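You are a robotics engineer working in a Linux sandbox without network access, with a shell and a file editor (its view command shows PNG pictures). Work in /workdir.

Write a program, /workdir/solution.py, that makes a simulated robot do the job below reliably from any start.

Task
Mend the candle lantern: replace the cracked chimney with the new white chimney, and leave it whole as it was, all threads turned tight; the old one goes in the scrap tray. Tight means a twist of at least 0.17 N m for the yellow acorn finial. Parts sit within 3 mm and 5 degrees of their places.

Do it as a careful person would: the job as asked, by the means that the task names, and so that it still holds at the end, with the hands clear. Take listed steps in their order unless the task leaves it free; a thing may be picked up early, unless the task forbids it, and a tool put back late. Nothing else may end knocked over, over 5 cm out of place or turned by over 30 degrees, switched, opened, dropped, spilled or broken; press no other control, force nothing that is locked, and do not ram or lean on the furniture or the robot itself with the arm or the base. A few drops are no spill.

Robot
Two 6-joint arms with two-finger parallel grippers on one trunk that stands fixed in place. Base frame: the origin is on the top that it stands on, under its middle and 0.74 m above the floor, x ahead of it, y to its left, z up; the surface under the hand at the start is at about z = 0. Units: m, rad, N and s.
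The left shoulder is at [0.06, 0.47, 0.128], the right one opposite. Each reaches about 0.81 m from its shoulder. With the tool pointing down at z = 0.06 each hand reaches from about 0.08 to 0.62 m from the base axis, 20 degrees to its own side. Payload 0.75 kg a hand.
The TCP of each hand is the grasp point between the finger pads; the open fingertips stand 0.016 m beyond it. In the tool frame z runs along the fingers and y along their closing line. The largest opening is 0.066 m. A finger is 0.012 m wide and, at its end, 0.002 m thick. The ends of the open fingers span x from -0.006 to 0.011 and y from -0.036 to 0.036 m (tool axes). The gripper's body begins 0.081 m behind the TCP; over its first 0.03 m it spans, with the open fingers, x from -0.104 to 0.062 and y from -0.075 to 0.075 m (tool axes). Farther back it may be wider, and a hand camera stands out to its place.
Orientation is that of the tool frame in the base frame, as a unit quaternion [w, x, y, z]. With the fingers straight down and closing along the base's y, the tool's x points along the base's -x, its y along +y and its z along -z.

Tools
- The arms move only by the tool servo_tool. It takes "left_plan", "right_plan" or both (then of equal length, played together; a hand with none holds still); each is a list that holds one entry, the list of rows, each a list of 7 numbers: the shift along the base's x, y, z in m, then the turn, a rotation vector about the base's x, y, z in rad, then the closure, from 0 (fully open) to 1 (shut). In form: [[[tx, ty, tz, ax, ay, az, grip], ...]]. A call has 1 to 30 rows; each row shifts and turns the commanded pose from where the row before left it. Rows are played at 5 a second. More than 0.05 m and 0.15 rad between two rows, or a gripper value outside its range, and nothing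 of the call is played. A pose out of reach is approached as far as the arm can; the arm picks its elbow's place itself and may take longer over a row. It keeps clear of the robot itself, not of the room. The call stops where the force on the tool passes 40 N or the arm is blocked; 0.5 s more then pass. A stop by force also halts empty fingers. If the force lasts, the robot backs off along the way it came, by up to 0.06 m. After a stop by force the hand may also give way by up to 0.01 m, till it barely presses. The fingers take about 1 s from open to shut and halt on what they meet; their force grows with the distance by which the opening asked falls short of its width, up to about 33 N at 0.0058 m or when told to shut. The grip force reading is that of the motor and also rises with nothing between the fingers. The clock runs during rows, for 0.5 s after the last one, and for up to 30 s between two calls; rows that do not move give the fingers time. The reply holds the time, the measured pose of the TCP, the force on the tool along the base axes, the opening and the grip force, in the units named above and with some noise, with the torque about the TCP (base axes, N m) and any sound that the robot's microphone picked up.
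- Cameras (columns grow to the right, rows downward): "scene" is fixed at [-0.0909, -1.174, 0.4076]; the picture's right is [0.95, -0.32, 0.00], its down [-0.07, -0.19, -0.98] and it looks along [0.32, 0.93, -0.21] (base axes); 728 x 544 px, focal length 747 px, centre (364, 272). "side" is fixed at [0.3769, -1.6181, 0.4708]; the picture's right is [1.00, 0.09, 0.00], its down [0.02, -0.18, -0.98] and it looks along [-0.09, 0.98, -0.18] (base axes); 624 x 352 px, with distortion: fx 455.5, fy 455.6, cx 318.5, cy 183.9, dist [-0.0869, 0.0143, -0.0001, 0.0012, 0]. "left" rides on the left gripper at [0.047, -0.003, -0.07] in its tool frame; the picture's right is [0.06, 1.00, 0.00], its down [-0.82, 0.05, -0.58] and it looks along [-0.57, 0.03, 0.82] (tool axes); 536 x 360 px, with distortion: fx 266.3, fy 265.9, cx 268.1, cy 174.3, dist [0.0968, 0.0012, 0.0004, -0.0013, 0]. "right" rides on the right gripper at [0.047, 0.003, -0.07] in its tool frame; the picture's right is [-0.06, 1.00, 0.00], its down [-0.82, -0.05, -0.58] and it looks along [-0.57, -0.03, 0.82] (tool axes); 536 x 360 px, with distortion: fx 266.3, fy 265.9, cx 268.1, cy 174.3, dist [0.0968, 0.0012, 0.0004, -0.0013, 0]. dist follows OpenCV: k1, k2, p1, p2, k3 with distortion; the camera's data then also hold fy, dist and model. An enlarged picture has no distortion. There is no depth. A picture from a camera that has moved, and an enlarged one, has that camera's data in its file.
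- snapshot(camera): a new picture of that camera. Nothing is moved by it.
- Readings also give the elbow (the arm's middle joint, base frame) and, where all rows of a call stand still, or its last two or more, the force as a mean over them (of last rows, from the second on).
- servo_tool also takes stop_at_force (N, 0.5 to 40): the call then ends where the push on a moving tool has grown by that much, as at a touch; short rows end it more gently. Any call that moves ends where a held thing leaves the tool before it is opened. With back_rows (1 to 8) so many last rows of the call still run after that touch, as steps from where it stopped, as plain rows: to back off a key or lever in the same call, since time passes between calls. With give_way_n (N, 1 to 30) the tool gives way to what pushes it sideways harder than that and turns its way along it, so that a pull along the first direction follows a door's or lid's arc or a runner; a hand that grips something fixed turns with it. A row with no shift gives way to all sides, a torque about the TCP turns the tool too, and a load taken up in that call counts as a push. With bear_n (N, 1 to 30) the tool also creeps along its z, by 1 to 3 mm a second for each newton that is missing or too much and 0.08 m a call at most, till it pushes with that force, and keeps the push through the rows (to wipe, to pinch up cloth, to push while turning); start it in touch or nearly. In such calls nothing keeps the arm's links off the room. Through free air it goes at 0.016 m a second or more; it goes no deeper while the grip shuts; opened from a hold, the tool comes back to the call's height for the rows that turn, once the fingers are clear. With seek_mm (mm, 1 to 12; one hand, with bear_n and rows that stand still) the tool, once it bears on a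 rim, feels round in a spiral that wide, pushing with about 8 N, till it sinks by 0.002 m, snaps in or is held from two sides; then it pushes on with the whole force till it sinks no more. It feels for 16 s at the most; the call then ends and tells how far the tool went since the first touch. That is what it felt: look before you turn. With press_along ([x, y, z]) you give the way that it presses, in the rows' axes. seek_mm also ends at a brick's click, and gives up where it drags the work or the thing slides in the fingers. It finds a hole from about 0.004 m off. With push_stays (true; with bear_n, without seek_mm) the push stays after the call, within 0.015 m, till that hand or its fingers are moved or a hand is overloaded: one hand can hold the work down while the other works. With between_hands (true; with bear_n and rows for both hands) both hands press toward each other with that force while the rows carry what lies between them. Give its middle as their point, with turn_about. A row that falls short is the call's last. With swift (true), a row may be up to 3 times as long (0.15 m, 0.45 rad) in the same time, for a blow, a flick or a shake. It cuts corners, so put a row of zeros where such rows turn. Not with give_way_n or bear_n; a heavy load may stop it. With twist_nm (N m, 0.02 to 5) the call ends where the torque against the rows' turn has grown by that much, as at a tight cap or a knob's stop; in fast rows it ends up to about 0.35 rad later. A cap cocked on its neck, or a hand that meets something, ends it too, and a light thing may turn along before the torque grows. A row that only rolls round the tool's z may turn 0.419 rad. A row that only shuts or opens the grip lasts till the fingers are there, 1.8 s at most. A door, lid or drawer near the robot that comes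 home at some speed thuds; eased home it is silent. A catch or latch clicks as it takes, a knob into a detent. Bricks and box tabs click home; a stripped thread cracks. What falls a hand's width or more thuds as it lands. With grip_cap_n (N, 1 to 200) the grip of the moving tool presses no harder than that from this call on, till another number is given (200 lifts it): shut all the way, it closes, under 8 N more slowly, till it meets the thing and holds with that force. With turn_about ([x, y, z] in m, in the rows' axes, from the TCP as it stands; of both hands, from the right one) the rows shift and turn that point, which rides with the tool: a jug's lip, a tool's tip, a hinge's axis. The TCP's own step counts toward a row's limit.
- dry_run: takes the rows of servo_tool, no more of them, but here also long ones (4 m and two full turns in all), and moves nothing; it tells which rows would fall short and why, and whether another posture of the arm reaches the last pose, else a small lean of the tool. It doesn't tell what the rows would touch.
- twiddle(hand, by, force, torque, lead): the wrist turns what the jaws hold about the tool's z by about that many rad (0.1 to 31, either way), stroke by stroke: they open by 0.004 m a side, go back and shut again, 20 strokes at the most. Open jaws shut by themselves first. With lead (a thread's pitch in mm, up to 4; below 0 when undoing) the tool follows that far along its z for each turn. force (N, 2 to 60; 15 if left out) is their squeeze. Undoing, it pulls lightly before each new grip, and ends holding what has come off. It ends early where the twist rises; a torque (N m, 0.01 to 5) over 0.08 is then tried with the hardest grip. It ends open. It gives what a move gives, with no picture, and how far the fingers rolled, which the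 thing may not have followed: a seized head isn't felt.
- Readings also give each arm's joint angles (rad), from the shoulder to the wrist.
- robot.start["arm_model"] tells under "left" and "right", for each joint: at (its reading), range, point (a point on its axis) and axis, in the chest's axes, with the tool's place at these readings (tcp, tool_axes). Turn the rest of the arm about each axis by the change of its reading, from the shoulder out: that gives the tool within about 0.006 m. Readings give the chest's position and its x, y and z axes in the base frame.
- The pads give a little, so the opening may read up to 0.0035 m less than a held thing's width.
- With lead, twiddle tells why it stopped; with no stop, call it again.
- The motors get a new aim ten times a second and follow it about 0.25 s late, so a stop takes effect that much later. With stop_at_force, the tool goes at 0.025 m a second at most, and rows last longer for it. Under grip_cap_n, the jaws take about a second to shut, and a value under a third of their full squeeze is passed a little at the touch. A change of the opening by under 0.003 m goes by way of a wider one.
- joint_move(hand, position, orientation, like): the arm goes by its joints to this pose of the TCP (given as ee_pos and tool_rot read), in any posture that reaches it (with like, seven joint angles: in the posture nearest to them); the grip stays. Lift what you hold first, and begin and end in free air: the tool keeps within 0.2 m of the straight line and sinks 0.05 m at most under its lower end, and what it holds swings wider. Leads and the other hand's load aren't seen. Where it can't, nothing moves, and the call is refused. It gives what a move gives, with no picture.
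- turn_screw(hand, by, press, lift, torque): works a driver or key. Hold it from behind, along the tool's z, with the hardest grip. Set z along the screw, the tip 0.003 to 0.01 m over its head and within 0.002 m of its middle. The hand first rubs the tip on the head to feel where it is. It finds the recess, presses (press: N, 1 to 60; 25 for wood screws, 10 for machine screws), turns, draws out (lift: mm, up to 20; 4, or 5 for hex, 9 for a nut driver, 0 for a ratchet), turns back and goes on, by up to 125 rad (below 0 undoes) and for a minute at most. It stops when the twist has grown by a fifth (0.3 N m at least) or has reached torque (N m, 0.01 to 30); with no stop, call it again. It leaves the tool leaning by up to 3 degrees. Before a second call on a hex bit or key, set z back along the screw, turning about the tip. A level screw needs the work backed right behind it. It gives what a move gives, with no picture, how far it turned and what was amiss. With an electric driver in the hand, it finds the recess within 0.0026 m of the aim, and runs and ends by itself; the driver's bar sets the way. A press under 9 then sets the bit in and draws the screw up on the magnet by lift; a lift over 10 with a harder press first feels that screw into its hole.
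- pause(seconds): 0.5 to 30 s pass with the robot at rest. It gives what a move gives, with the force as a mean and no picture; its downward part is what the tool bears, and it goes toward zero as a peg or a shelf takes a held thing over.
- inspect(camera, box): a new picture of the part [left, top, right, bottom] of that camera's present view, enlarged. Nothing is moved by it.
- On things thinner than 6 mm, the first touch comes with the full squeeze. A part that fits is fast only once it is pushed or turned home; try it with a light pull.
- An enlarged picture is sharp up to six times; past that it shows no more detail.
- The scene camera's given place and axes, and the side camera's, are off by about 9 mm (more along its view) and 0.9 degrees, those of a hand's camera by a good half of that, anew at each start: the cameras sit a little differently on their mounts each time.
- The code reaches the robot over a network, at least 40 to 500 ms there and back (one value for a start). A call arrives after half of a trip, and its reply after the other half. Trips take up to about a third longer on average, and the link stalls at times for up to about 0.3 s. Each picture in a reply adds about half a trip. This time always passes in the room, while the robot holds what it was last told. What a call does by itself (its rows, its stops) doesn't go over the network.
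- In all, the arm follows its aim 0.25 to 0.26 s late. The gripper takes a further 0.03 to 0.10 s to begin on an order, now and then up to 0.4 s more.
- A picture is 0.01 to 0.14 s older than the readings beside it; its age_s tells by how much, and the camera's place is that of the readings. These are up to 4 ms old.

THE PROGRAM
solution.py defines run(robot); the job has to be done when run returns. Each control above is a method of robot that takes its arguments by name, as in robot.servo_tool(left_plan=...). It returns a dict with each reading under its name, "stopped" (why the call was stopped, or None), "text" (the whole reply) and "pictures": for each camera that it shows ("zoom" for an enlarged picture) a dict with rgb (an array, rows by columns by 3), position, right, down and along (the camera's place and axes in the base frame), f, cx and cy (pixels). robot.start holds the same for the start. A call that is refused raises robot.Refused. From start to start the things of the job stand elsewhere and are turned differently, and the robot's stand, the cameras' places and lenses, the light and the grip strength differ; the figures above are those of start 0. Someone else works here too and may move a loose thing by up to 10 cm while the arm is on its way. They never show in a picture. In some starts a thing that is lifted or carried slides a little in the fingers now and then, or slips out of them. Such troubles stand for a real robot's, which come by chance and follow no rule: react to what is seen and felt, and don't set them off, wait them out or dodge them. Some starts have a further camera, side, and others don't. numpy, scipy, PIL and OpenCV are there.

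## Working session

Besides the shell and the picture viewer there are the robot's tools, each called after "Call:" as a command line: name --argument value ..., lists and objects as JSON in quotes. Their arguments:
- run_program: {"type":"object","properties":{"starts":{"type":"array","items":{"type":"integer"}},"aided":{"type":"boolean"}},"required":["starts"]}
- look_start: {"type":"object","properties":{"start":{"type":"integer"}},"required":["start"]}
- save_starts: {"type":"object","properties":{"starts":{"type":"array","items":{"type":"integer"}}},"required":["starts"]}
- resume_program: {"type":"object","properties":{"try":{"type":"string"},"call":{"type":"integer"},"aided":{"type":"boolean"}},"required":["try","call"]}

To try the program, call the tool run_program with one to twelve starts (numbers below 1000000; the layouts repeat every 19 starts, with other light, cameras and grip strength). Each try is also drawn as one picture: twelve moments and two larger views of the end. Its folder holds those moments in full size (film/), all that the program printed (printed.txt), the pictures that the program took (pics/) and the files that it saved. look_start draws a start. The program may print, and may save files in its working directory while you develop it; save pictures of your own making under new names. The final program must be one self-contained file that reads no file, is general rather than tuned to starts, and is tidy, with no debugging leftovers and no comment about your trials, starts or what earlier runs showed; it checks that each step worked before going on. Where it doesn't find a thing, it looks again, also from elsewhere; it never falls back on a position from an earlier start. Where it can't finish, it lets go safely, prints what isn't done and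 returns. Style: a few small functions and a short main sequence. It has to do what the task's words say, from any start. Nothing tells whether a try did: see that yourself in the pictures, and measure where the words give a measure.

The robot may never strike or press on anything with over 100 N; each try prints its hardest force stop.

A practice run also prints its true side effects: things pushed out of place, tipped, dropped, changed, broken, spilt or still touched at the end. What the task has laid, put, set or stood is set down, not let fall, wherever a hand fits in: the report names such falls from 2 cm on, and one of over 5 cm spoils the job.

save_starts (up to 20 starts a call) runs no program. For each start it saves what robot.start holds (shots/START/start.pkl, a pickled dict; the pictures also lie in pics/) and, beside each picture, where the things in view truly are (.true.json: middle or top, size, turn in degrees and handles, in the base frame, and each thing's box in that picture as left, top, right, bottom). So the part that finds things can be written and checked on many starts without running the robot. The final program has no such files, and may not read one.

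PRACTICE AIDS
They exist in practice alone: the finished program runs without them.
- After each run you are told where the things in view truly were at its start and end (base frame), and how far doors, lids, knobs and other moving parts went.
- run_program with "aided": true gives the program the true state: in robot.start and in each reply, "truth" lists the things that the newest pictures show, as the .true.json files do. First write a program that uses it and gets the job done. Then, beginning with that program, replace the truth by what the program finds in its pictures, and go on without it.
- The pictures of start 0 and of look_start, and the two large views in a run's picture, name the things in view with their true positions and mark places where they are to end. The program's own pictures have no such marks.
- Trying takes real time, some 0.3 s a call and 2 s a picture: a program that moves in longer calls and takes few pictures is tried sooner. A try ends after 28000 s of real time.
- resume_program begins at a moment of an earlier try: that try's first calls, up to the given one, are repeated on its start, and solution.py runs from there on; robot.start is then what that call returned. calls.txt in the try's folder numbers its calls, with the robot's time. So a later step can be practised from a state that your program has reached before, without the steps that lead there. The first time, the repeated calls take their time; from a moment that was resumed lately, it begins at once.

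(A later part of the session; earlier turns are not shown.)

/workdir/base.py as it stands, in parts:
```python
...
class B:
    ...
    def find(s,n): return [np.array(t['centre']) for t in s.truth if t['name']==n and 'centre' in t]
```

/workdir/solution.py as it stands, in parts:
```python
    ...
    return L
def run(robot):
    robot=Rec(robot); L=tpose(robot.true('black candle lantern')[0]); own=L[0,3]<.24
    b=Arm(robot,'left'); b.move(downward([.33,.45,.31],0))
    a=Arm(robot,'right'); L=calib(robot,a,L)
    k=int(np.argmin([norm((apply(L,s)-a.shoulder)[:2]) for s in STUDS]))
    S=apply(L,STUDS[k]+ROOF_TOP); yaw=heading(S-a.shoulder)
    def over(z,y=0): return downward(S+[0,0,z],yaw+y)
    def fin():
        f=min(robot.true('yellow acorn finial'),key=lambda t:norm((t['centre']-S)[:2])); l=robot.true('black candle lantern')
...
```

```bash
cd /workdir; for n in 2 14; do R=runs/007_start$n; tail -n +9 $R/log.txt | cut -c1-230 | sed 's/servo_tool right//' ; done
```

```text
offsets [-0.006   0.0134 -0.1137  2.1901  1.6438 -0.9295] p[222.7   4.8   0. ] tilt[ 0. -0.] yaw-71.2
   [9]  t=17.1 (2s)  p [0.2205, -0.0499, 0.2219] F [4.4, 11.5, 3.8] Tz 0.0 w 0.0659 0.0  
   [10]  t=18.2 (1s)  p [0.2199, -0.0527, 0.209] F [4.6, 11.2, 3.6] Tz -0.03 w 0.0659 0.1  
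   [11]  t=19.4 (1s)  p [0.2197, -0.0537, 0.2098] F [1.9, 4.8, -1.8] Tz -0.01 w 0.0659 0.1  
err [-0.1197  0.0698 -0.0625 -2.3544  0.6987 -1.3762]
0.745945945945946 p[222.9   4.3   0.8] tilt[-0.1 -0. ] yaw-71.2
   [13]  t=21.1 (1s)  p [0.2198, -0.055, 0.183] F [2.4, 5.9, 3.2] Tz -0.02 w 0.0659 0.0  
   [14]  t=22.2 (1s)  p [0.2195, -0.055, 0.183] F [-0.5, -1.1, -2.5] Tz 0.0 w 0.0659 0.1  
   [15]  t=23.3 (1s)  p [0.2195, -0.0549, 0.1831] F [-0.7, -1.4, -1.4] Tz 0.0 w 0.0659 0.0  
err [ 0.0768  0.6377 -0.6051 -2.2953  0.7708  0.4319]
0.7791878172588832 p[222.7   4.2   0.7] tilt[-0.  -0.1] yaw-71.3
FIN [0.221, -0.061, 0.175] -72.0 0 [0.16, 0.191] LAN [([0.234, -0.001, 0.084], -72.0, 0)] p[210.6 -57.3 183.4] tilt[0.  0.1] yaw-110.0
right hand would fall short: row 16, 17, 18, 19, 20, 21, 22, 23, 24, 25 (row 16: joint 6 at its end (1 is at the shoulder); short by 0.001 m and 0.157 rad; another posture of the arm reaches the last pose)
right hand would fall short: row 16, 17, 18, 19, 20, 21, 22, 23, 24, 25 (row 16: joint 6 at its end (1 is at the shoulder); short by 0.002 m and 0.122 rad; another posture of the arm reaches the last pose)
   [19]  t=25.9 (1s)  p [0.2192, -0.0558, 0.1836] F [-1.9, -5.2, -4.3] Tz -0.02 w 0.0331 0.0  
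   [20]  t=27.6 (2s)  p [0.2186, -0.0554, 0.1859] F [-2.3, -7.7, -3.5] Tz 0.02 w 0.0331 0.0  
   [21]  t=28.7 (2s)  p [0.2189, -0.0552, 0.1862] F [-2.3, -7.1, 0.9] Tz -0.01 w 0.0237 32.9  
   [22]  t=29.6 (2s)  p [0.219, -0.0551, 0.1862] F [-1.6, -5.1, 0.2] Tz -0.1 w 0.0237 33.3  
   [23]  t=30.4 (2s)  p [0.219, -0.0551, 0.1862] F [-1.4, -4.6, 1.0] Tz -0.04 w 0.0237 33.5  
   [24]  t=31.4 (2s)  p [0.219, -0.055, 0.1862] F [-1.2, -6.1, -0.2] Tz -0.05 w 0.0237 33.4  
   [25]  t=33.6 (4s)  p [0.2185, -0.055, 0.1872] F [-2.5, -6.7, 0.0] Tz -0.05 w 0.0235 32.8  
FIN [0.22, -0.063, 0.176] 111.0 0 [0.161, 0.192] LAN [([0.233, -0.003, 0.084], -72.0, 0)] p[209.6 -57.5 187.7] tilt[-0.  -4.3] yaw-22.2
   [27]  t=35.0 (2s)  p [0.2187, -0.055, 0.1872] F [0.1, -0.2, 0.5] Tz -0.03 w 0.0333 0.0  
   [28]  t=37.3 (2s)  p [0.2184, -0.0562, 0.1874] F [-2.0, -6.7, -1.4] Tz 0.0 w 0.0333 0.0  
FIN [0.222, -0.065, 0.176] 112.0 0 [0.161, 0.192] LAN [([0.234, -0.004, 0.084], -71.0, 0)] p[209.5 -58.7 188.2] tilt[-1.2 -6.8] yaw159.0
   [30]  t=38.7 (2s)  p [0.2183, -0.0556, 0.1874] F [-3.7, -7.9, -0.2] Tz 0.02 w 0.0236 33.1  
   [31]  t=40.9 (6s)  p [0.2227, -0.0555, 0.1904] F [-1.2, -8.9, -3.0] Tz -0.01 w 0.0235 32.5  
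FIN [0.221, -0.064, 0.177] -69.0 0 [0.161, 0.192] LAN [([0.235, -0.004, 0.084], -72.0, 0)] p[213.8 -57.9 191.4] tilt[-2.3 -8.8] yaw-22.7
   [33]  t=42.3 (2s)  p [0.2188, -0.0539, 0.1895] F [-1.3, -5.1, -0.8] Tz 0.0 w 0.033 0.1  
   [34]  t=44.6 (4s)  p [0.2175, -0.055, 0.1887] F [-3.6, -8.0, -1.3] Tz 0.02 w 0.033 0.0  
FIN [0.222, -0.064, 0.177] -112.0 0 [0.161, 0.192] LAN [([0.269, -0.024, 0.084], -110.0, 0)] p[208.7 -57.5 189.9] tilt[ -3.  -11.2] yaw158.8
   [36]  t=46.2 (2s)  p [0.2175, -0.0546, 0.1887] F [-1.8, -7.1, 0.0] Tz 0.0 w 0.0239 32.8  
   [37]  t=48.8 (5s)  p [0.2259, -0.0569, 0.1898] F [3.8, 6.8, 3.0] Tz -0.02 w 0.0002 26.0 stopped in row 8 (right hand): the held thing left the tool; the commanded pose is now the measured one {'stopped in row 8 
FIN [0.214, -0.056, 0.177] 24.0 0 [0.162, 0.193] LAN [([0.264, -0.02, 0.084], -114.0, 0)] p[217.2 -59.2 191.2] tilt[ -4.  -13.1] yaw-28.4
   [39]  t=50.5 (3s)  p [0.225, -0.0583, 0.1918] F [-1.1, -1.9, -0.3] Tz -0.04 w 0.0327 0.0  
   [40]  t=52.8 (5s)  p [0.2185, -0.0562, 0.1936] F [-6.5, -9.2, -2.7] Tz 0.08 w 0.0328 0.0  
FIN [0.246, -0.049, 0.177] 29.0 0 [0.162, 0.193] LAN [([0.293, -0.009, 0.084], -109.0, 0)] p[210.  -58.6 195.3] tilt[ -4.7 -15.6] yaw153.3
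   [42]  t=54.4 (2s)  p [0.2249, -0.0579, 0.1932] F [-0.7, -1.8, 1.3] Tz -0.02 w 0.0002 25.3  
   [43]  t=56.7 (2s)  p [0.2255, -0.0588, 0.1925] F [-1.8, -3.5, 0.2] Tz -0.02 w 0.0002 25.3  
FIN [0.246, -0.049, 0.177] 29.0 0 [0.162, 0.193] LAN [([0.293, -0.009, 0.084], -109.0, 0)] p[217.1 -61.1 194.4] tilt[ -6.  -17.5] yaw-28.7
   [45]  t=58.4 (3s)  p [0.2239, -0.0595, 0.1943] F [-4.3, -8.1, 2.6] Tz -0.05 w 0.0319 0.1  
   [46]  t=60.8 (4s)  p [0.2213, -0.057, 0.1929] F [-2.8, -5.5, -1.8] Tz 0.03 w 0.0329 0.6  
FIN [0.251, -0.048, 0.177] 32.0 0 [0.162, 0.193] LAN [([0.296, -0.007, 0.084], -108.0, 0)] p[213.2 -59.4 195.1] tilt[ -6.9 -20.8] yaw153.4
   [48]  t=62.4 (2s)  p [0.2242, -0.0575, 0.1929] F [-0.8, -0.5, 0.2] Tz 0.0 w 0.0 26.0  
   [49]  t=64.8 (2s)  p [0.2258, -0.0585, 0.1938] F [-3.1, -10.1, -2.6] Tz -0.03 w 0.0 26.1  
FIN [0.251, -0.048, 0.177] 32.0 0 [0.162, 0.193] LAN [([0.296, -0.007, 0.084], -108.0, 0)] p[218.  -60.8 196.2] tilt[ -7.9 -22.8] yaw-28.0
   [51]  t=66.4 (2s)  p [0.2242, -0.0593, 0.1954] F [-4.0, -6.1, 4.1] Tz -0.06 w 0.0318 0.0  
   [52]  t=68.8 (3s)  p [0.222, -0.0572, 0.1934] F [0.9, 3.7, 4.1] Tz 0.06 w 0.033 0.2  
FIN [0.252, -0.049, 0.177] 35.0 0 [0.162, 0.193] LAN [([0.298, -0.006, 0.084], -107.0, 0)] p[214.5 -59.6 196. ] tilt[ -8.  -25.3] yaw154.0
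   [54]  t=70.4 (2s)  p [0.2237, -0.0589, 0.1937] F [-3.6, -10.0, -3.5] Tz 0.04 w 0.0002 25.4  
   [55]  t=71.5 (1s)  p [0.2248, -0.0587, 0.1928] F [-1.1, -5.4, -1.0] Tz 0.04 w 0.0002 25.8  
FIN [0.252, -0.049, 0.177] 35.0 0 [0.162, 0.193] LAN [([0.298, -0.007, 0.084], -107.0, 0)] p[217.3 -61.  195.5] tilt[ -8.5 -25.4] yaw172.6
   [57]  t=73.0 (1s)  p [0.2247, -0.059, 0.1929] F [-4.1, -8.8, -1.9] Tz -0.01 w 0.0331 0.0  
   [58]  t=74.7 (2s)  p [0.2202, -0.0583, 0.1909] F [-2.0, -1.9, 0.1] Tz 0.04 w 0.0324 0.1  
FIN [0.258, -0.06, 0.177] 43.0 0 [0.162, 0.193] LAN [([0.299, -0.013, 0.084], -101.0, 0)] p[212.7 -60.7 193.5] tilt[ -7.6 -26.3] yaw82.7
   [60]  t=76.3 (2s)  p [0.224, -0.06, 0.1902] F [1.7, 6.2, 3.9] Tz 0.01 w 0.0 26.0  
   [61]  t=78.0 (1s)  p [0.2236, -0.0611, 0.1872] F [1.3, 2.7, 0.9] Tz 0.0 w 0.0 26.5  
FIN [0.258, -0.06, 0.177] 43.0 0 [0.162, 0.193] LAN [([0.299, -0.013, 0.084], -101.0, 0)] p[216.1 -63.3 190. ] tilt[ -8.8 -26.5] yaw169.1
   [63]  t=79.6 (1s)  p [0.2234, -0.0617, 0.1875] F [-0.3, -0.4, -0.4] Tz 0.01 w 0.0327 0.0  
   [64]  t=81.1 (2s)  p [0.2206, -0.0621, 0.1855] F [2.6, 8.6, 2.6] Tz 0.02 w 0.033 0.0  
FIN [0.259, -0.064, 0.177] 46.0 0 [0.162, 0.193] LAN [([0.299, -0.016, 0.084], -100.0, 0)] p[213.1 -64.4 188.2] tilt[ -7.9 -27.6] yaw99.4
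   [66]  t=82.6 (1s)  p [0.2217, -0.0631, 0.1836] F [1.4, 7.5, 1.8] Tz -0.02 w 0.0 25.8  
   [67]  t=84.1 (2s)  p [0.2227, -0.0657, 0.1836] F [1.6, 2.6, 0.9] Tz 0.01 w 0.0 26.2  
FIN [0.259, -0.064, 0.177] 46.0 0 [0.162, 0.193] LAN [([0.299, -0.016, 0.084], -100.0, 0)] p[215.2 -67.9 186.5] tilt[ -9.4 -27.4] yaw162.5
   [69]  t=85.7 (1s)  p [0.2226, -0.0657, 0.1836] F [0.1, 3.4, 0.3] Tz -0.02 w 0.0333 0.0  
   [70]  t=87.2 (3s)  p [0.2207, -0.0662, 0.1839] F [0.3, 3.3, 1.1] Tz 0.02 w 0.0327 0.0  
FIN [0.261, -0.066, 0.177] 47.0 0 [0.162, 0.193] LAN [([0.3, -0.018, 0.084], -99.0, 0)] p[213.2 -68.4 186.7] tilt[ -8.6 -28.3] yaw99.4
   [72]  t=88.8 (2s)  p [0.2211, -0.0665, 0.1838] F [2.6, 5.0, 2.2] Tz -0.01 w 0.0 25.8  
   [73]  t=90.1 (2s)  p [0.222, -0.0685, 0.1866] F [1.0, 2.3, 2.9] Tz 0.01 w 0.0 25.9  
FIN [0.261, -0.066, 0.177] 47.0 0 [0.162, 0.193] LAN [([0.3, -0.018, 0.084], -99.0, 0)] p[214.5 -70.6 189.5] tilt[ -9.3 -27.8] yaw159.0
   [75]  t=91.8 (1s)  p [0.2215, -0.0691, 0.1839] F [2.0, 6.2, 4.3] Tz -0.02 w 0.033 0.1  
   [76]  t=93.3 (3s)  p [0.2186, -0.0691, 0.1829] F [1.7, 7.7, 3.6] Tz 0.02 w 0.0328 0.1  
FIN [0.263, -0.069, 0.177] 48.0 0 [0.162, 0.193] LAN [([0.301, -0.02, 0.084], -98.0, 0)] p[211.1 -71.3 185.8] tilt[ -8.8 -28.9] yaw78.1
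offsets [ 0.0048  0.4009  0.1618 -1.159  -0.8325 -1.8607] p[264.6 -73.    0. ] tilt[ 0. -0.] yaw-106.8
   [9]  t=17.1 (2s)  p [0.2163, -0.116, 0.2288] F [3.9, 7.9, 2.0] Tz 0.01 w 0.0657 0.1  
   [10]  t=18.4 (1s)  p [0.2144, -0.1152, 0.2115] F [3.2, 6.7, 1.3] Tz 0.01 w 0.0657 0.0  
   [11]  t=19.8 (1s)  p [0.2136, -0.1155, 0.2137] F [2.9, 7.8, 2.5] Tz 0.01 w 0.0657 0.0  
   [12]  t=21.1 (1s)  p [0.2142, -0.1158, 0.2136] F [1.1, 4.1, 1.9] Tz -0.01 w 0.0657 0.0  
err [ 0.3094 -0.6079  0.0021 -4.9205  0.6482 -2.6378]
0.7959697732997482 p[263.7 -72.4   0.6] tilt[ 0.2 -0.1] yaw-106.8
   [14]  t=23.5 (1s)  p [0.2133, -0.1176, 0.1869] F [-0.3, 1.4, 1.4] Tz 0.0 w 0.0657 0.1  
   [15]  t=24.9 (1s)  p [0.2146, -0.1178, 0.1853] F [-2.6, -5.8, -1.9] Tz 0.0 w 0.0657 0.0  
   [16]  t=26.3 (1s)  p [0.214, -0.1171, 0.1864] F [-2.2, -5.1, -1.6] Tz 0.03 w 0.0657 0.1  
   [17]  t=27.7 (1s)  p [0.2144, -0.1163, 0.1864] F [-2.5, -5.1, -2.8] Tz 0.01 w 0.0657 0.1  
err [ 0.026   0.2909 -0.1755 -2.8281 -2.8828 -0.9736]
0.7553956834532374 p[263.4 -72.2   0.7] tilt[ 0.2 -0.2] yaw-106.7
FIN [0.214, -0.114, 0.175] -107.0 0 [0.16, 0.191] LAN [([0.259, -0.071, 0.084], -107.0, 0)] p[ 219.1 -115.5  182.8] tilt[-0.2  0.2] yaw-114.1
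   [19] twiddle right t=100.4 (83s) {'by': -6, 'force': 25, 'lead': -1.5} p [0.2156, -0.116, 0.1923] F [0.8, 0.4, 0.1] Tz -0.01 w 0.0657 0.0  {'fingers rolled': -6.004, 'strokes': 4}
FIN [0.214, -0.116, 0.177] -118.0 0 [0.161, 0.192] LAN [([0.258, -0.072, 0.084], -106.0, 0)] p[ 220.3 -115.2  188.7] tilt[0.2 0.4] yaw-132.5
   [21] twiddle right t=152.6 (55s) {'by': -6, 'force': 25, 'lead': -1.5} p [0.2112, -0.1183, 0.1967] F [0.0, 1.0, 0.8] Tz 0.01 w 0.0656 0.2  {'fingers rolled': -6.004, 'strokes': 3}
FIN [0.215, -0.114, 0.178] -134.0 0 [0.162, 0.193] LAN [([0.258, -0.07, 0.084], -105.0, 0)] p[ 216.  -117.4  193.1] tilt[0.2 0.2] yaw30.7
   [23] twiddle right t=230.9 (60s) {'by': -6, 'force': 25, 'lead': -1.5} p [0.2128, -0.1152, 0.1998] F [-0.1, -0.5, 1.3] Tz 0.0 w 0.0656 0.0  {'fingers rolled': -4.363, 'strokes': 4}
FIN [0.214, -0.111, 0.179] 114.0 0 [0.163, 0.194] LAN [([0.258, -0.067, 0.084], -105.0, 0)] p[ 217.6 -114.3  196.2] tilt[ 0.4 -0. ] yaw63.5
   [25] twiddle right t=299.9 (76s) {'by': -6, 'force': 25, 'lead': -1.5} p [0.2127, -0.1131, 0.2002] F [2.3, 3.5, 2.7] Tz 0.0 w 0.0371 0.0  {'fingers rolled': -6.004, 'strokes': 6}
FIN [0.212, -0.111, 0.18] 96.0 0 [0.164, 0.195] LAN [([0.256, -0.067, 0.084], -105.0, 0)] p[ 217.5 -112.2  196.6] tilt[-0.1 -0.1] yaw13.9
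   [27] twiddle right t=334.9 (28s) {'by': -6, 'force': 25, 'lead': -1.5} p [0.2106, -0.1145, 0.2007] F [0.9, 0.3, 1.3] Tz -0.02 w 0.037 0.1  {'fingers rolled': -6.004, 'strokes': 3}
FIN [0.212, -0.112, 0.181] 74.0 0 [0.166, 0.197] LAN [([0.255, -0.068, 0.084], -104.0, 0)] p[ 215.4 -113.6  197.1] tilt[-0.2 -0.6] yaw-4.1
   [29] twiddle right t=368.3 (37s) {'by': -6, 'force': 25, 'lead': -1.5} p [0.2116, -0.1147, 0.2016] F [0.4, -0.4, 0.8] Tz 0.02 w 0.037 0.1  {'fingers rolled': -6.004, 'strokes': 3}
FIN [0.212, -0.113, 0.182] 54.0 0 [0.167, 0.198] LAN [([0.255, -0.068, 0.084], -104.0, 0)] p[ 216.4 -113.8  197.9] tilt[-0.5 -0.6] yaw-21.7
```

```bash
cd /workdir && ls && cat core.py
```

```text
base.py
cal.pkl
core.py
dev.py
kin.py
mont.py
pics
plot.py
prof.py
r.py
runs
shots
solution.py
start0
t1.py
t2.py
t3.py
t4.py
t5.py
t6.py
tl.py
v
vis.py
import cv2
import numpy as np
from numpy.linalg import inv, norm
from scipy.optimize import least_squares
from scipy.spatial import ConvexHull
from scipy.spatial.transform import Rotation


class Trouble(Exception):
    """A step did not work."""


# ---------------------------------------------------------------- geometry

def frame(shift=(0, 0, 0), turn=(0, 0, 0)):
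    pose = np.eye(4)
    pose[:3, :3] = Rotation.from_rotvec(turn).as_matrix()
    pose[:3, 3] = shift
    return pose


def from_axes(place, axes):
    return frame(place, Rotation.from_matrix(np.transpose(axes)).as_rotvec())


def apply(pose, points):
    return np.asarray(points) @ pose[:3, :3].T + pose[:3, 3]


def turn_of(pose):
    return Rotation.from_matrix(pose[:3, :3]).as_rotvec()


def twist(pose):
    return np.r_[pose[:3, 3], turn_of(pose)]


def gap(goal, pose):
    """Shift and turn, in the base's axes, from one pose to another."""
    return np.r_[goal[:3, 3] - pose[:3, 3], turn_of(goal @ inv(pose))]


def raised(pose, by):
    return frame([0, 0, by]) @ pose


def heading(vector):
    return np.arctan2(vector[1], vector[0])


def unit(angle):
    return np.array([np.cos(angle), np.sin(angle), 0.0])


def wrap(angle):
    return (angle + np.pi) % (2 * np.pi) - np.pi


def upright(place, yaw=0.0):
    return frame(place, [0, 0, yaw])


def downward(place, yaw, lean=0.0):
    """Tool pose with the fingers down, the camera facing along yaw and the tips leaning that way."""
    return upright(place, yaw) @ frame(turn=[0, np.pi - lean, 0])


# ---------------------------------------------------------------- shapes

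class Solid:
    """A convex piece of a thing; colour names the picture channel in which it stands out."""

    def __init__(self, points, colour=None, weight=1.0):
        hull = ConvexHull(points)
        self.points = points[hull.vertices]
        self.planes = np.unique(hull.equations.round(6), axis=0)
        self.colour, self.weight = colour, weight

    def hides(self, eye, points):
        height = self.planes[:, :3] @ eye + self.planes[:, 3] + 2e-4
        slope = (points - eye) @ self.planes[:, :3].T
        cut = -height / np.where(abs(slope) < 1e-12, 1e-12, slope)
        enter = np.where(slope < 0, cut, 0).max(1)
        leave = np.where(slope >= 0, cut, 1).min(1)
        return np.maximum(enter, 0) < np.minimum(leave, 1)


def lathe(profile, colour=None, at=(0, 0, 0), sides=48, weight=1.0):
    """A turned piece from its (radius, height) pairs in mm."""
    angles = np.arange(sides) * 2 * np.pi / sides
    rings = [np.c_[r * np.cos(angles), r * np.sin(angles), np.full(sides, z)] for r, z in profile]
    return Solid(np.vstack(rings) / 1000 + at, colour, weight)


def finial_shape(at=(0, 0, 0)):
    return lathe([(11.5, 1.2), (12.35, 2), (12.35, 17.5), (8.9, 25.5), (2, 30.8)], 'yellow', at, 24)


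def ring_shape():
    round_ring, round_wire = np.meshgrid(np.arange(20) * np.pi / 10, np.arange(12) * np.pi / 6)
    radius = 17 + 3 * np.cos(round_wire)
    points = [radius * np.cos(round_ring), 3 * np.sin(round_wire), 208 + radius * np.sin(round_ring)]
    return Solid(np.reshape(points, (3, -1)).T / 1000, 'copper', 0.5)


def finger_shapes(width, margin=0.0):
    """Both fingers in the tool frame; with a margin they are padded and include the knuckles."""
    corners = np.array([[9.3, 0, 14.6], [9.3, 2, 14.6], [-0.6, 0, 14.6], [-0.6, 2, 14.6],
                        [20.4, 5.5, -40], [20.4, 25.7, -40], [-20.3, 5.5, -40], [-20.3, 25.7, -40]])
    pieces = [corners / 1000]
    if margin:
        steps = np.vstack([np.eye(3), -np.eye(3)]) * margin
        pieces = [(pieces[0][:, None] + steps).reshape(-1, 3),
                  np.array([[x, y, z] for x, z in ((19, -36), (30, -49), (36, -62), (0, -62))
                            for y in (4, 40)]) / 1000]
    return [Solid((piece + [0, width / 2, 0]) * [1, side, 1], 'dark')
            for piece in pieces for side in (1, -1)]


STUDS = [0.062 * unit(angle) for angle in np.radians([90, 210, 330])]
ROOF_TOP = np.array([0, 0, 0.160])
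FINIAL = [finial_shape()]
ROOF = [lathe([(78, 150), (78, 160)], 'dark', sides=96),
        lathe([(27, 160), (25, 168), (7, 188)], 'copper'), ring_shape()]
FOOT = [lathe([(82, 0), (82, 14), (74, 24)], 'dark', sides=96)]
SEATED = [finial_shape(stud + ROOF_TOP) for stud in STUDS]


# ---------------------------------------------------------------- pictures

class Picture:
    def __init__(self, data):
        self.rgb = data['rgb'].astype(np.float32)
        self.focal = np.array([data['f'], data.get('fy', data['f'])])
        self.centre = np.array([data['cx'], data['cy']]) - 0.5
        self.dist = np.array(data.get('dist', np.zeros(5)), float)
        self.pose = from_axes(data['position'], [data['right'], data['down'], data['along']])
        self.blockers = []

    def channel(self, colour, rgb=None):
        mix = {'dark': [-1 / 3] * 3, 'light': [1 / 3] * 3, 'yellow': [0.5, 0.5, -1], 'copper': [1, -0.5, -0.5]}
        return (self.rgb if rgb is None else rgb) @ np.float32(mix[colour])

    def project(self, points):
        """Pixels of points given in the base frame."""
        local = (points - self.pose[:3, 3]) @ self.pose[:3, :3]
        depth = np.maximum(local[..., 2], 1e-3)
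        x, y = local[..., 0] / depth, local[..., 1] / depth
        k1, k2, p1, p2, k3 = self.dist
        r2 = np.minimum(x * x + y * y, 2.5)
        k = 1 + r2 * (k1 + r2 * (k2 + r2 * k3))
        bent = [x * k + 2 * p1 * x * y + p2 * (r2 + 2 * x * x), y * k + p1 * (r2 + 2 * y * y) + 2 * p2 * x * y]
        return np.stack(bent, -1) * self.focal + self.centre

    def on_level(self, pixels, height):
        """Points at that height which the pixels show."""
        matrix = np.array([[self.focal[0], 0, self.centre[0]], [0, self.focal[1], self.centre[1]], [0, 0, 1]])
        flat = cv2.undistortPoints(np.reshape(pixels, (-1, 1, 2)).astype(float), matrix, self.dist)[:, 0]
        rays = np.c_[flat, np.ones(len(flat))] @ self.pose[:3, :3].T
        eye = self.pose[:3, 3]
        return eye + rays * (height - eye[2]) / np.minimum(rays[:, 2:], -1e-3)

    def inside(self, pixels):
        return ((pixels > 2) & (pixels < np.array(self.rgb.shape[1::-1]) - 3)).all(-1)

    def sample(self, pixels):
        return cv2.remap(self.rgb, pixels.astype(np.float32), None, cv2.INTER_LINEAR,
                         borderMode=cv2.BORDER_REPLICATE)


def outline(picture, solid, pose):
    """Evenly spaced points of a solid's outline: its own coordinates, pixels and outward normals."""
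    local = apply(inv(picture.pose) @ pose, solid.points)
    if local[:, 2].min() < 0.003:
        return np.zeros((0, 3)), np.zeros((0, 2)), np.zeros((0, 2))
    flat = local[:, :2] / local[:, 2:] * picture.focal
    hull = cv2.convexHull(flat.astype(np.float32), returnPoints=False)[:, 0]
    hull = np.r_[hull, hull[0]]
    run = np.r_[0, np.cumsum(norm(np.diff(flat[hull], axis=0), axis=1))]
    count = int(np.clip(run[-1] / 4, 12, 400))
    stops = (np.arange(count) + 0.5) * run[-1] / count
    side = np.searchsorted(run, stops) - 1
    share = ((stops - run[side]) / (run[side + 1] - run[side]))[:, None]
    first, last = hull[side], hull[side + 1]
    share = share / local[last, 2:] / (share / local[last, 2:] + (1 - share) / local[first, 2:])
    along = solid.points[last] - solid.points[first]
    points = solid.points[first] + share * along
    pixels = picture.project(apply(pose, points))
    tangent = picture.project(apply(pose, points + 1e-3 * along)) - pixels
    return points, pixels, tangent[:, ::-1] * [1, -1] / (norm(tangent, axis=1)[:, None] + 1e-15)


def visible_outline(picture, model, pose, blockers=()):
    """The outlines of a model's coloured solids, as far as nothing known hides them."""
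    others = [(solid, pose) for solid in model] + list(blockers) + picture.blockers
    for solid in model:
        if solid.colour:
            points, pixels, normals = outline(picture, solid, pose)
            seen = picture.inside(pixels)
            for other, its_pose in others:
                if (other is not solid or its_pose is not pose) and seen.any():
                    back = inv(its_pose)
                    seen[seen] = ~other.hides(apply(back, picture.pose[:3, 3]), apply(back @ pose, points[seen]))
            if seen.any():
                yield solid, points[seen], pixels[seen], normals[seen]


def nearest_edges(picture, colour, pixels, normals, reach):
    """For each outline point, how far along its normal the best edge lies, and how strong it is."""
    steps = np.arange(-reach - 2, reach + 2.01, 0.5)
    lines = pixels[:, None] + normals[:, None] * steps[:, None]
    aside = normals[:, None, ::-1] * [1, -1]
    values = picture.channel(colour, sum(picture.sample(lines + aside * k) for k in (-1, 0, 1)) / 3)
    fall, steps = values[:, :-4] - values[:, 4:], steps[2:-2]
    before, peak, after = fall[:, :-2], fall[:, 1:-1], fall[:, 2:]
    merit = peak * (peak >= before) * (peak > after) * np.exp(-0.5 * (steps[1:-1] / reach) ** 2)
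    best = np.arange(len(pixels)), merit.argmax(1)
    bend = np.minimum(before[best] - 2 * peak[best] + after[best], -1e-6)
    found = merit[best] > 3
    offset = steps[1:-1][best[1]] + 0.25 * (before[best] - after[best]) / bend
    return np.where(found, offset, 0), np.where(found, peak[best], 0)


def fit(picture, model, prior, spread, reach=12, blockers=(), start=None):
    """Pull a model onto the picture's edges. Gives its pose and the share of its outline that matches."""
    pose = prior if start is None else start
    stiffness = np.diag(1 / np.square(spread))
    nudges = [frame(step[:3], step[3:]) for step in np.eye(6) * 1e-6]
    for reach in [r for r in (40, 28, 18, 12, 8, 5, 3, 2, 2) if r <= reach]:
        matches = []
        for solid, points, pixels, normals in visible_outline(picture, model, pose, blockers):
            offset, strength = nearest_edges(picture, solid.colour, pixels, normals, reach)
            matches.append((points, pixels + normals * offset[:, None], normals,
                            np.minimum(strength / 15, 1) * solid.weight))
        if sum(len(match[0]) for match in matches) < 10:
            return pose, 0.0
        points, goals, normals, weights = map(np.concatenate, zip(*matches))
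        for _ in range(4):
            pixels = picture.project(apply(pose, points))
            misses = ((goals - pixels) * normals).sum(1)
            slopes = np.array([((picture.project(apply(pose @ nudge, points)) - pixels) * normals).sum(1)
                               for nudge in nudges]) / 1e-6
            trust = weights / (1 + (4 * misses / reach) ** 2) ** 2 / (reach / 2) ** 2
            step = np.linalg.solve((slopes * trust) @ slopes.T + stiffness,
                                   slopes @ (trust * misses) - stiffness @ twist(inv(prior) @ pose))
            pose = pose @ frame(step[:3], step[3:])
    return pose, np.mean((weights > 0) & (abs(misses) < 1))


# ---------------------------------------------------------------- arms

JOINTS = [0, 1, 3, 4, 5, 6]
LAG = np.array([0.0025, 0.010, 0.008, 0.003, 0.004, 0.004])     # half of each joint's dead band
OFFSET_SPREAD = np.array([0.02, 0.005, 0.008, 0.04, 0.04, 0.04])
WIDEST = 0.066


class Arm:
    """One arm, with the joint offsets and camera mount that turn its readings into true poses."""

    def __init__(self, robot, name):
        self.robot, self.name, self.state = robot, name, robot.start
        model = robot.start['arm_model'][name]
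        chest = from_axes(robot.start['chest position'], robot.start['chest axes'])
        self.home_angles = np.array(model['at'])[JOINTS]
        self.limits = np.array(model['range'])[JOINTS]
        self.pivots = apply(chest, np.array(model['point'])[JOINTS])
        self.axes = np.array(model['axis'])[JOINTS] @ chest[:3, :3].T
        self.home_tool = chest @ from_axes(model['tcp'], model['tool_axes'])
        self.shoulder = self.pivots[1]
        self.mount = inv(self.home_tool) @ Picture(robot.start['pictures'][name]).pose
        self.offsets, self.slack, self.closure = np.zeros(6), np.zeros(6), 0.0

    def chain(self, angles):
        """Tool pose and Jacobian at these joint angles."""
        pose, pivots, axes = np.eye(4), [], []
        for pivot, axis, angle in zip(self.pivots, self.axes, angles - self.home_angles):
            pivots.append(apply(pose, pivot))
            axes.append(pose[:3, :3] @ axis)
            pose = pose @ frame(pivot, axis * angle) @ frame(-pivot)
        pose = pose @ self.home_tool
        return pose, np.c_[np.cross(axes, pose[:3, 3] - pivots), axes].T

    def solve(self, goal, angles):
        for _ in range(40):
            pose, jacobian = self.chain(angles)
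            error = gap(goal, pose)
            if abs(error).max() < 1e-5:
                break
            step = np.linalg.solve(jacobian.T @ jacobian + 1e-5 * np.eye(6), jacobian.T @ error)
            angles = angles + step / max(1, abs(step).max() / 0.4)
        return angles

    def reading(self, key):
        return np.array(self.state[f'{self.name}_{key}'])

    def angles(self):
        read = frame(self.reading('ee_pos'), Rotation.from_quat(np.roll(self.reading('tool_rot'), -1)).as_rotvec())
        return self.solve(read, self.reading('joint angles')[JOINTS])

    def tool(self):
        return self.chain(self.angles() + self.offsets)[0]

    def call(self, control, **arguments):
        self.state = getattr(self.robot, control)(**arguments)
        return self.state

    def play(self, rows, **options):
        for first in range(0, len(rows), 30):
            plan = [[[float(v) for v in row] + [self.closure] for row in rows[first:first + 30]]]
            if self.call('servo_tool', **{self.name + '_plan': plan}, **options)['stopped']:
                break
        return self.state['stopped']

    def move(self, goal, pace=0.03, **options):
        """One straight move towards a true pose, with each joint's dead band taken up."""
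        before = self.angles()
        wanted = self.solve(goal, before + self.offsets) - self.offsets - before
        push = np.clip(wanted / 0.002, -1, 1)
        change = wanted + abs(push) * (np.sign(push) * LAG * 0.8 - self.slack)
        aim = before + self.slack
        step = gap(self.chain(aim + change)[0], self.chain(aim)[0])
        count = int(max(norm(step[:3]) / pace, norm(step[3:]) / 0.12)) + 1
        stopped = self.play([step / count] * count + [np.zeros(6)], **options)
        self.slack = np.clip(self.slack + change - (self.angles() - before), -LAG, LAG)
        return stopped

    def settle(self, goal, within=0.0007, tries=6):
        for _ in range(tries):
            error = gap(goal, self.tool())
            if norm(error[:2]) < within and abs(error[2]) < 2 * within and norm(error[3:]) < 0.012:
                return True
            self.move(goal)
        return False

    def set_opening(self, width):
        self.closure = float(np.clip(1 - width / WIDEST, 0, 1))
        self.play([np.zeros(6)])
        return float(self.reading('grip_width'))

    def look(self, box=None):
        reply = self.robot.inspect(camera=self.name, box=box) if box else self.robot.snapshot(camera=self.name)
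        picture = Picture(next(iter(reply['pictures'].values())))
        picture.angles = self.angles()
        tool = self.tool()
        picture.pose = tool @ self.mount
        picture.blockers = [(solid, tool) for solid in finger_shapes(self.reading('grip_width'), 0.0015)]
        return picture

    def find_mount(self, pictures):
        """Where the camera sits on the hand, from the outline of the open fingers."""
        picture = pictures[0]
        merged = Picture.__new__(Picture)
        merged.__dict__.update(picture.__dict__, rgb=np.max([p.rgb for p in pictures], 0), pose=np.eye(4), blockers=[])
        fingers, prior = finger_shapes(self.reading('grip_width')), inv(self.mount)
        fits = [fit(merged, fingers, prior, [0.01] * 6, 28, start=frame([0, 0, shift]) @ prior)
                for shift in (0, -0.008, 0.008, -0.016, 0.016)]
        pose, quality = max(fits, key=lambda found: found[1])
        self.mount = inv(pose)
        return quality

    def find_offsets(self, sightings, lantern):
        """Joint offsets from sightings (joint angles, pose in the camera) of the standing lantern."""
        def misses(values):
            place = upright([*values[6:8], 0], values[8])
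            rows = [values[:6] / OFFSET_SPREAD]
            for angles, seen in sightings:
                pose = self.chain(angles + values[:6])[0] @ self.mount @ seen
                rows.append(gap(pose @ frame(ROOF_TOP), place @ frame(ROOF_TOP)) / ([0.0006] * 3 + [0.005] * 3))
            return np.concatenate(rows)
        result = least_squares(misses, np.r_[self.offsets, lantern[:2, 3], heading(lantern[:, 0])],
                               x_scale=0.01, loss='soft_l1')
        self.offsets = result.x[:6]
        return upright([*result.x[6:8], 0], result.x[8])
```

```bash
cd /workdir && cat dev.py && cat mont.py && cat tl.py && python3 - <<'E'
s=open('solution.py').read()
i=s.find('def run(')
print(s[i:])
E
```

```text
# ---- dev helpers
import pickle, time, sys
np.set_printoptions(precision=4,suppress=True,linewidth=200)
LOG=open('log.txt','w')
def say(*a): print(*a,file=LOG,flush=True)
class Rec:
    def __init__(s,robot): s.r=robot; s.start=robot.start; s.Refused=robot.Refused; s.truth=robot.start.get('truth'); s.n=0; s.pics=[]
    def __getattr__(s,name):
        def f(**k):
            t=time.time(); r=getattr(s.r,name)(**k); s.n+=1
            if r.get('pictures'): s.truth=r.get('truth')
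            if name not in('snapshot','inspect','dry_run'):
                h=k.get('hand') or ('left' if 'left_plan' in k else 'right')
                extra={a:b for a,b in k.items() if not a.endswith('_plan') and a!='hand'}
                more={a:b for a,b in r.items() if not a.startswith(('left','right','chest')) and a not in('text','truth','pictures','clock','stopped')}
                say(f'   [{s.n}] {name} {h} t={r["clock"]} ({time.time()-t:.0f}s)',extra or '','p',r[h+'_ee_pos'],'F',r[h+'_contact_force'],'Tz',r[h+'_wrist_torque'][2],'w',r[h+'_grip_width'],r[h+'_grip_force'],r['stopped'] or '',more or '')
            return r
        return f
    def true(s,n): return [t for t in s.truth if t['name']==n and 'centre' in t]
def tpose(t,z=0): return upright([*t['centre'][:2],z],np.radians(t['yaw']))
def show(pose): 
    return 'p%s tilt%s yaw%.1f'%((pose[:3,3]*1e3).round(1),np.degrees(pose[:2,2]).round(1),np.degrees(heading(pose[:,0])))
def calib(robot,a,L):
    d=L[:3,3]-a.shoulder; az=heading(d); D=norm(d[:2]); sg=1 if a.name=='right' else -1
    pics=[a.look()]
    for r,side,z in ((min(D-.1,.42),-.35*sg,.28),(min(D-.1,.42),0.1*sg,.29),(min(D-.05,.46),0,.27)):
        p=a.shoulder+r*unit(az+side); p[2]=z
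        a.move(downward(p,heading(L[:3,3]-p))); pics.append(a.look())
    m0=a.mount; q=a.find_mount(pics); say('mount',q,twist(a.mount@inv(m0))*1e3)
    S=[]
    for p in pics[1:]:
        p.pose=a.chain(p.angles)[0]@a.mount
        T,q=fit(p,ROOF+FOOT+SEATED,L,[.03]*3+[.1]*3,40); say('lantern',q,show(T))
        if q>.6: S.append((p.angles,inv(p.pose)@T))
    L=a.find_offsets(S,L); say('offsets',np.degrees(a.offsets),show(L))
    return L
import sys,cv2,numpy as np
def mont(files,out,cols=3,scale=1.0,labels=None):
    ims=[cv2.imread(f) if isinstance(f,str) else f for f in files]
    ims=[cv2.resize(i,None,fx=scale,fy=scale,interpolation=cv2.INTER_CUBIC if scale>1 else cv2.INTER_AREA) for i in ims]
    h=max(i.shape[0] for i in ims);w=max(i.shape[1] for i in ims)
    rows=(len(ims)+cols-1)//cols
    M=np.zeros((rows*h,cols*w,3),np.uint8)
    for k,i in enumerate(ims):
        r,c=divmod(k,cols);M[r*h:r*h+i.shape[0],c*w:c*w+i.shape[1]]=i
        l=labels[k] if labels else (files[k][-28:] if isinstance(files[k],str) else str(k))
        cv2.putText(M,l,(c*w+3,r*h+14),0,0.45,(0,255,0),1)
    cv2.imwrite(out,M)
if __name__=='__main__':
    mont(sys.argv[4:],sys.argv[1],int(sys.argv[2]),float(sys.argv[3]))
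import pickle,json,glob,numpy as np
def truth(n):
    T={}
    for f in glob.glob(f'shots/{n}/pics/*.true.json'):
        for t in json.load(open(f))['things']:
            k=(t['name'],tuple(t.get('centre',t.get('top'))))
            T[k]=t
    return T
if __name__=='__main__':
  for n in range(19):
    s=pickle.load(open(f'shots/{n}/start.pkl','rb'))
    print('---',n,list(s['pictures']),s['left_ee_pos'],s['right_ee_pos'],s['chest position'],s['arm_model']['left']['point'][1])
    for k,t in sorted(truth(n).items()):
        if 'centre' in t: print('  ',t['name'],t['centre'],t['size'],t['yaw'],t.get('foot_top_z'))
def run(robot):
    robot=Rec(robot); L=tpose(robot.true('black candle lantern')[0]); own=L[0,3]<.24
    b=Arm(robot,'left'); b.move(downward([.33,.45,.31],0))
    a=Arm(robot,'right'); L=calib(robot,a,L)
    k=int(np.argmin([norm((apply(L,s)-a.shoulder)[:2]) for s in STUDS]))
    S=apply(L,STUDS[k]+ROOF_TOP); yaw=heading(S-a.shoulder)
    def over(z,y=0): return downward(S+[0,0,z],yaw+y)
    def fin():
        f=min(robot.true('yellow acorn finial'),key=lambda t:norm((t['centre']-S)[:2])); l=robot.true('black candle lantern')
        say('FIN',f['centre'],f['yaw'],f['tilt'],f['foot_top_z'],'LAN',[(x['centre'],x['yaw'],x['tilt']) for x in l],show(a.tool()))
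    a.move(over(.07)); 
    for z in (.05,.022):
        a.settle(over(z)); say('err',gap(over(z),a.tool())*1e3)
        T,q=fit(a.look(),ROOF+FOOT+SEATED,L,[.01,.01,.002,.005,.005,.05],8); say(q,show(T)); L=T; S=apply(L,STUDS[k]+ROOF_TOP)
    fin()
    if not own:
      for i in range(6):
        r=a.call('twiddle',hand='right',by=-6,force=25,lead=-1.5)
        a.look(); fin()
        if r['right_grip_width']<.026: break
      return
    for s in (1,-1):
        z=a.chain(a.angles())[0][:3,2]
        say(robot.dry_run(right_plan=[[[0,0,0,*map(float,z*.2*s),0]]*25])['text'])
    def roll(by,rise=0,**o):
        z=a.chain(a.angles()+a.slack)[0][:3,2]; n=int(abs(by)/.4)+1
        a.play([np.r_[0,0,rise,z*by]/n]*n,**o)
    a.set_opening(.033); roll(1.6)
    for i in range(9):
        a.set_opening(0)
        if i==0:
            for _ in range(3): roll(-.1)
            roll(-2.84,.0008)
        else: roll(-3.14,.0008)
        a.look(); fin()
        a.set_opening(.033); roll(3.14); a.look(); fin()
```

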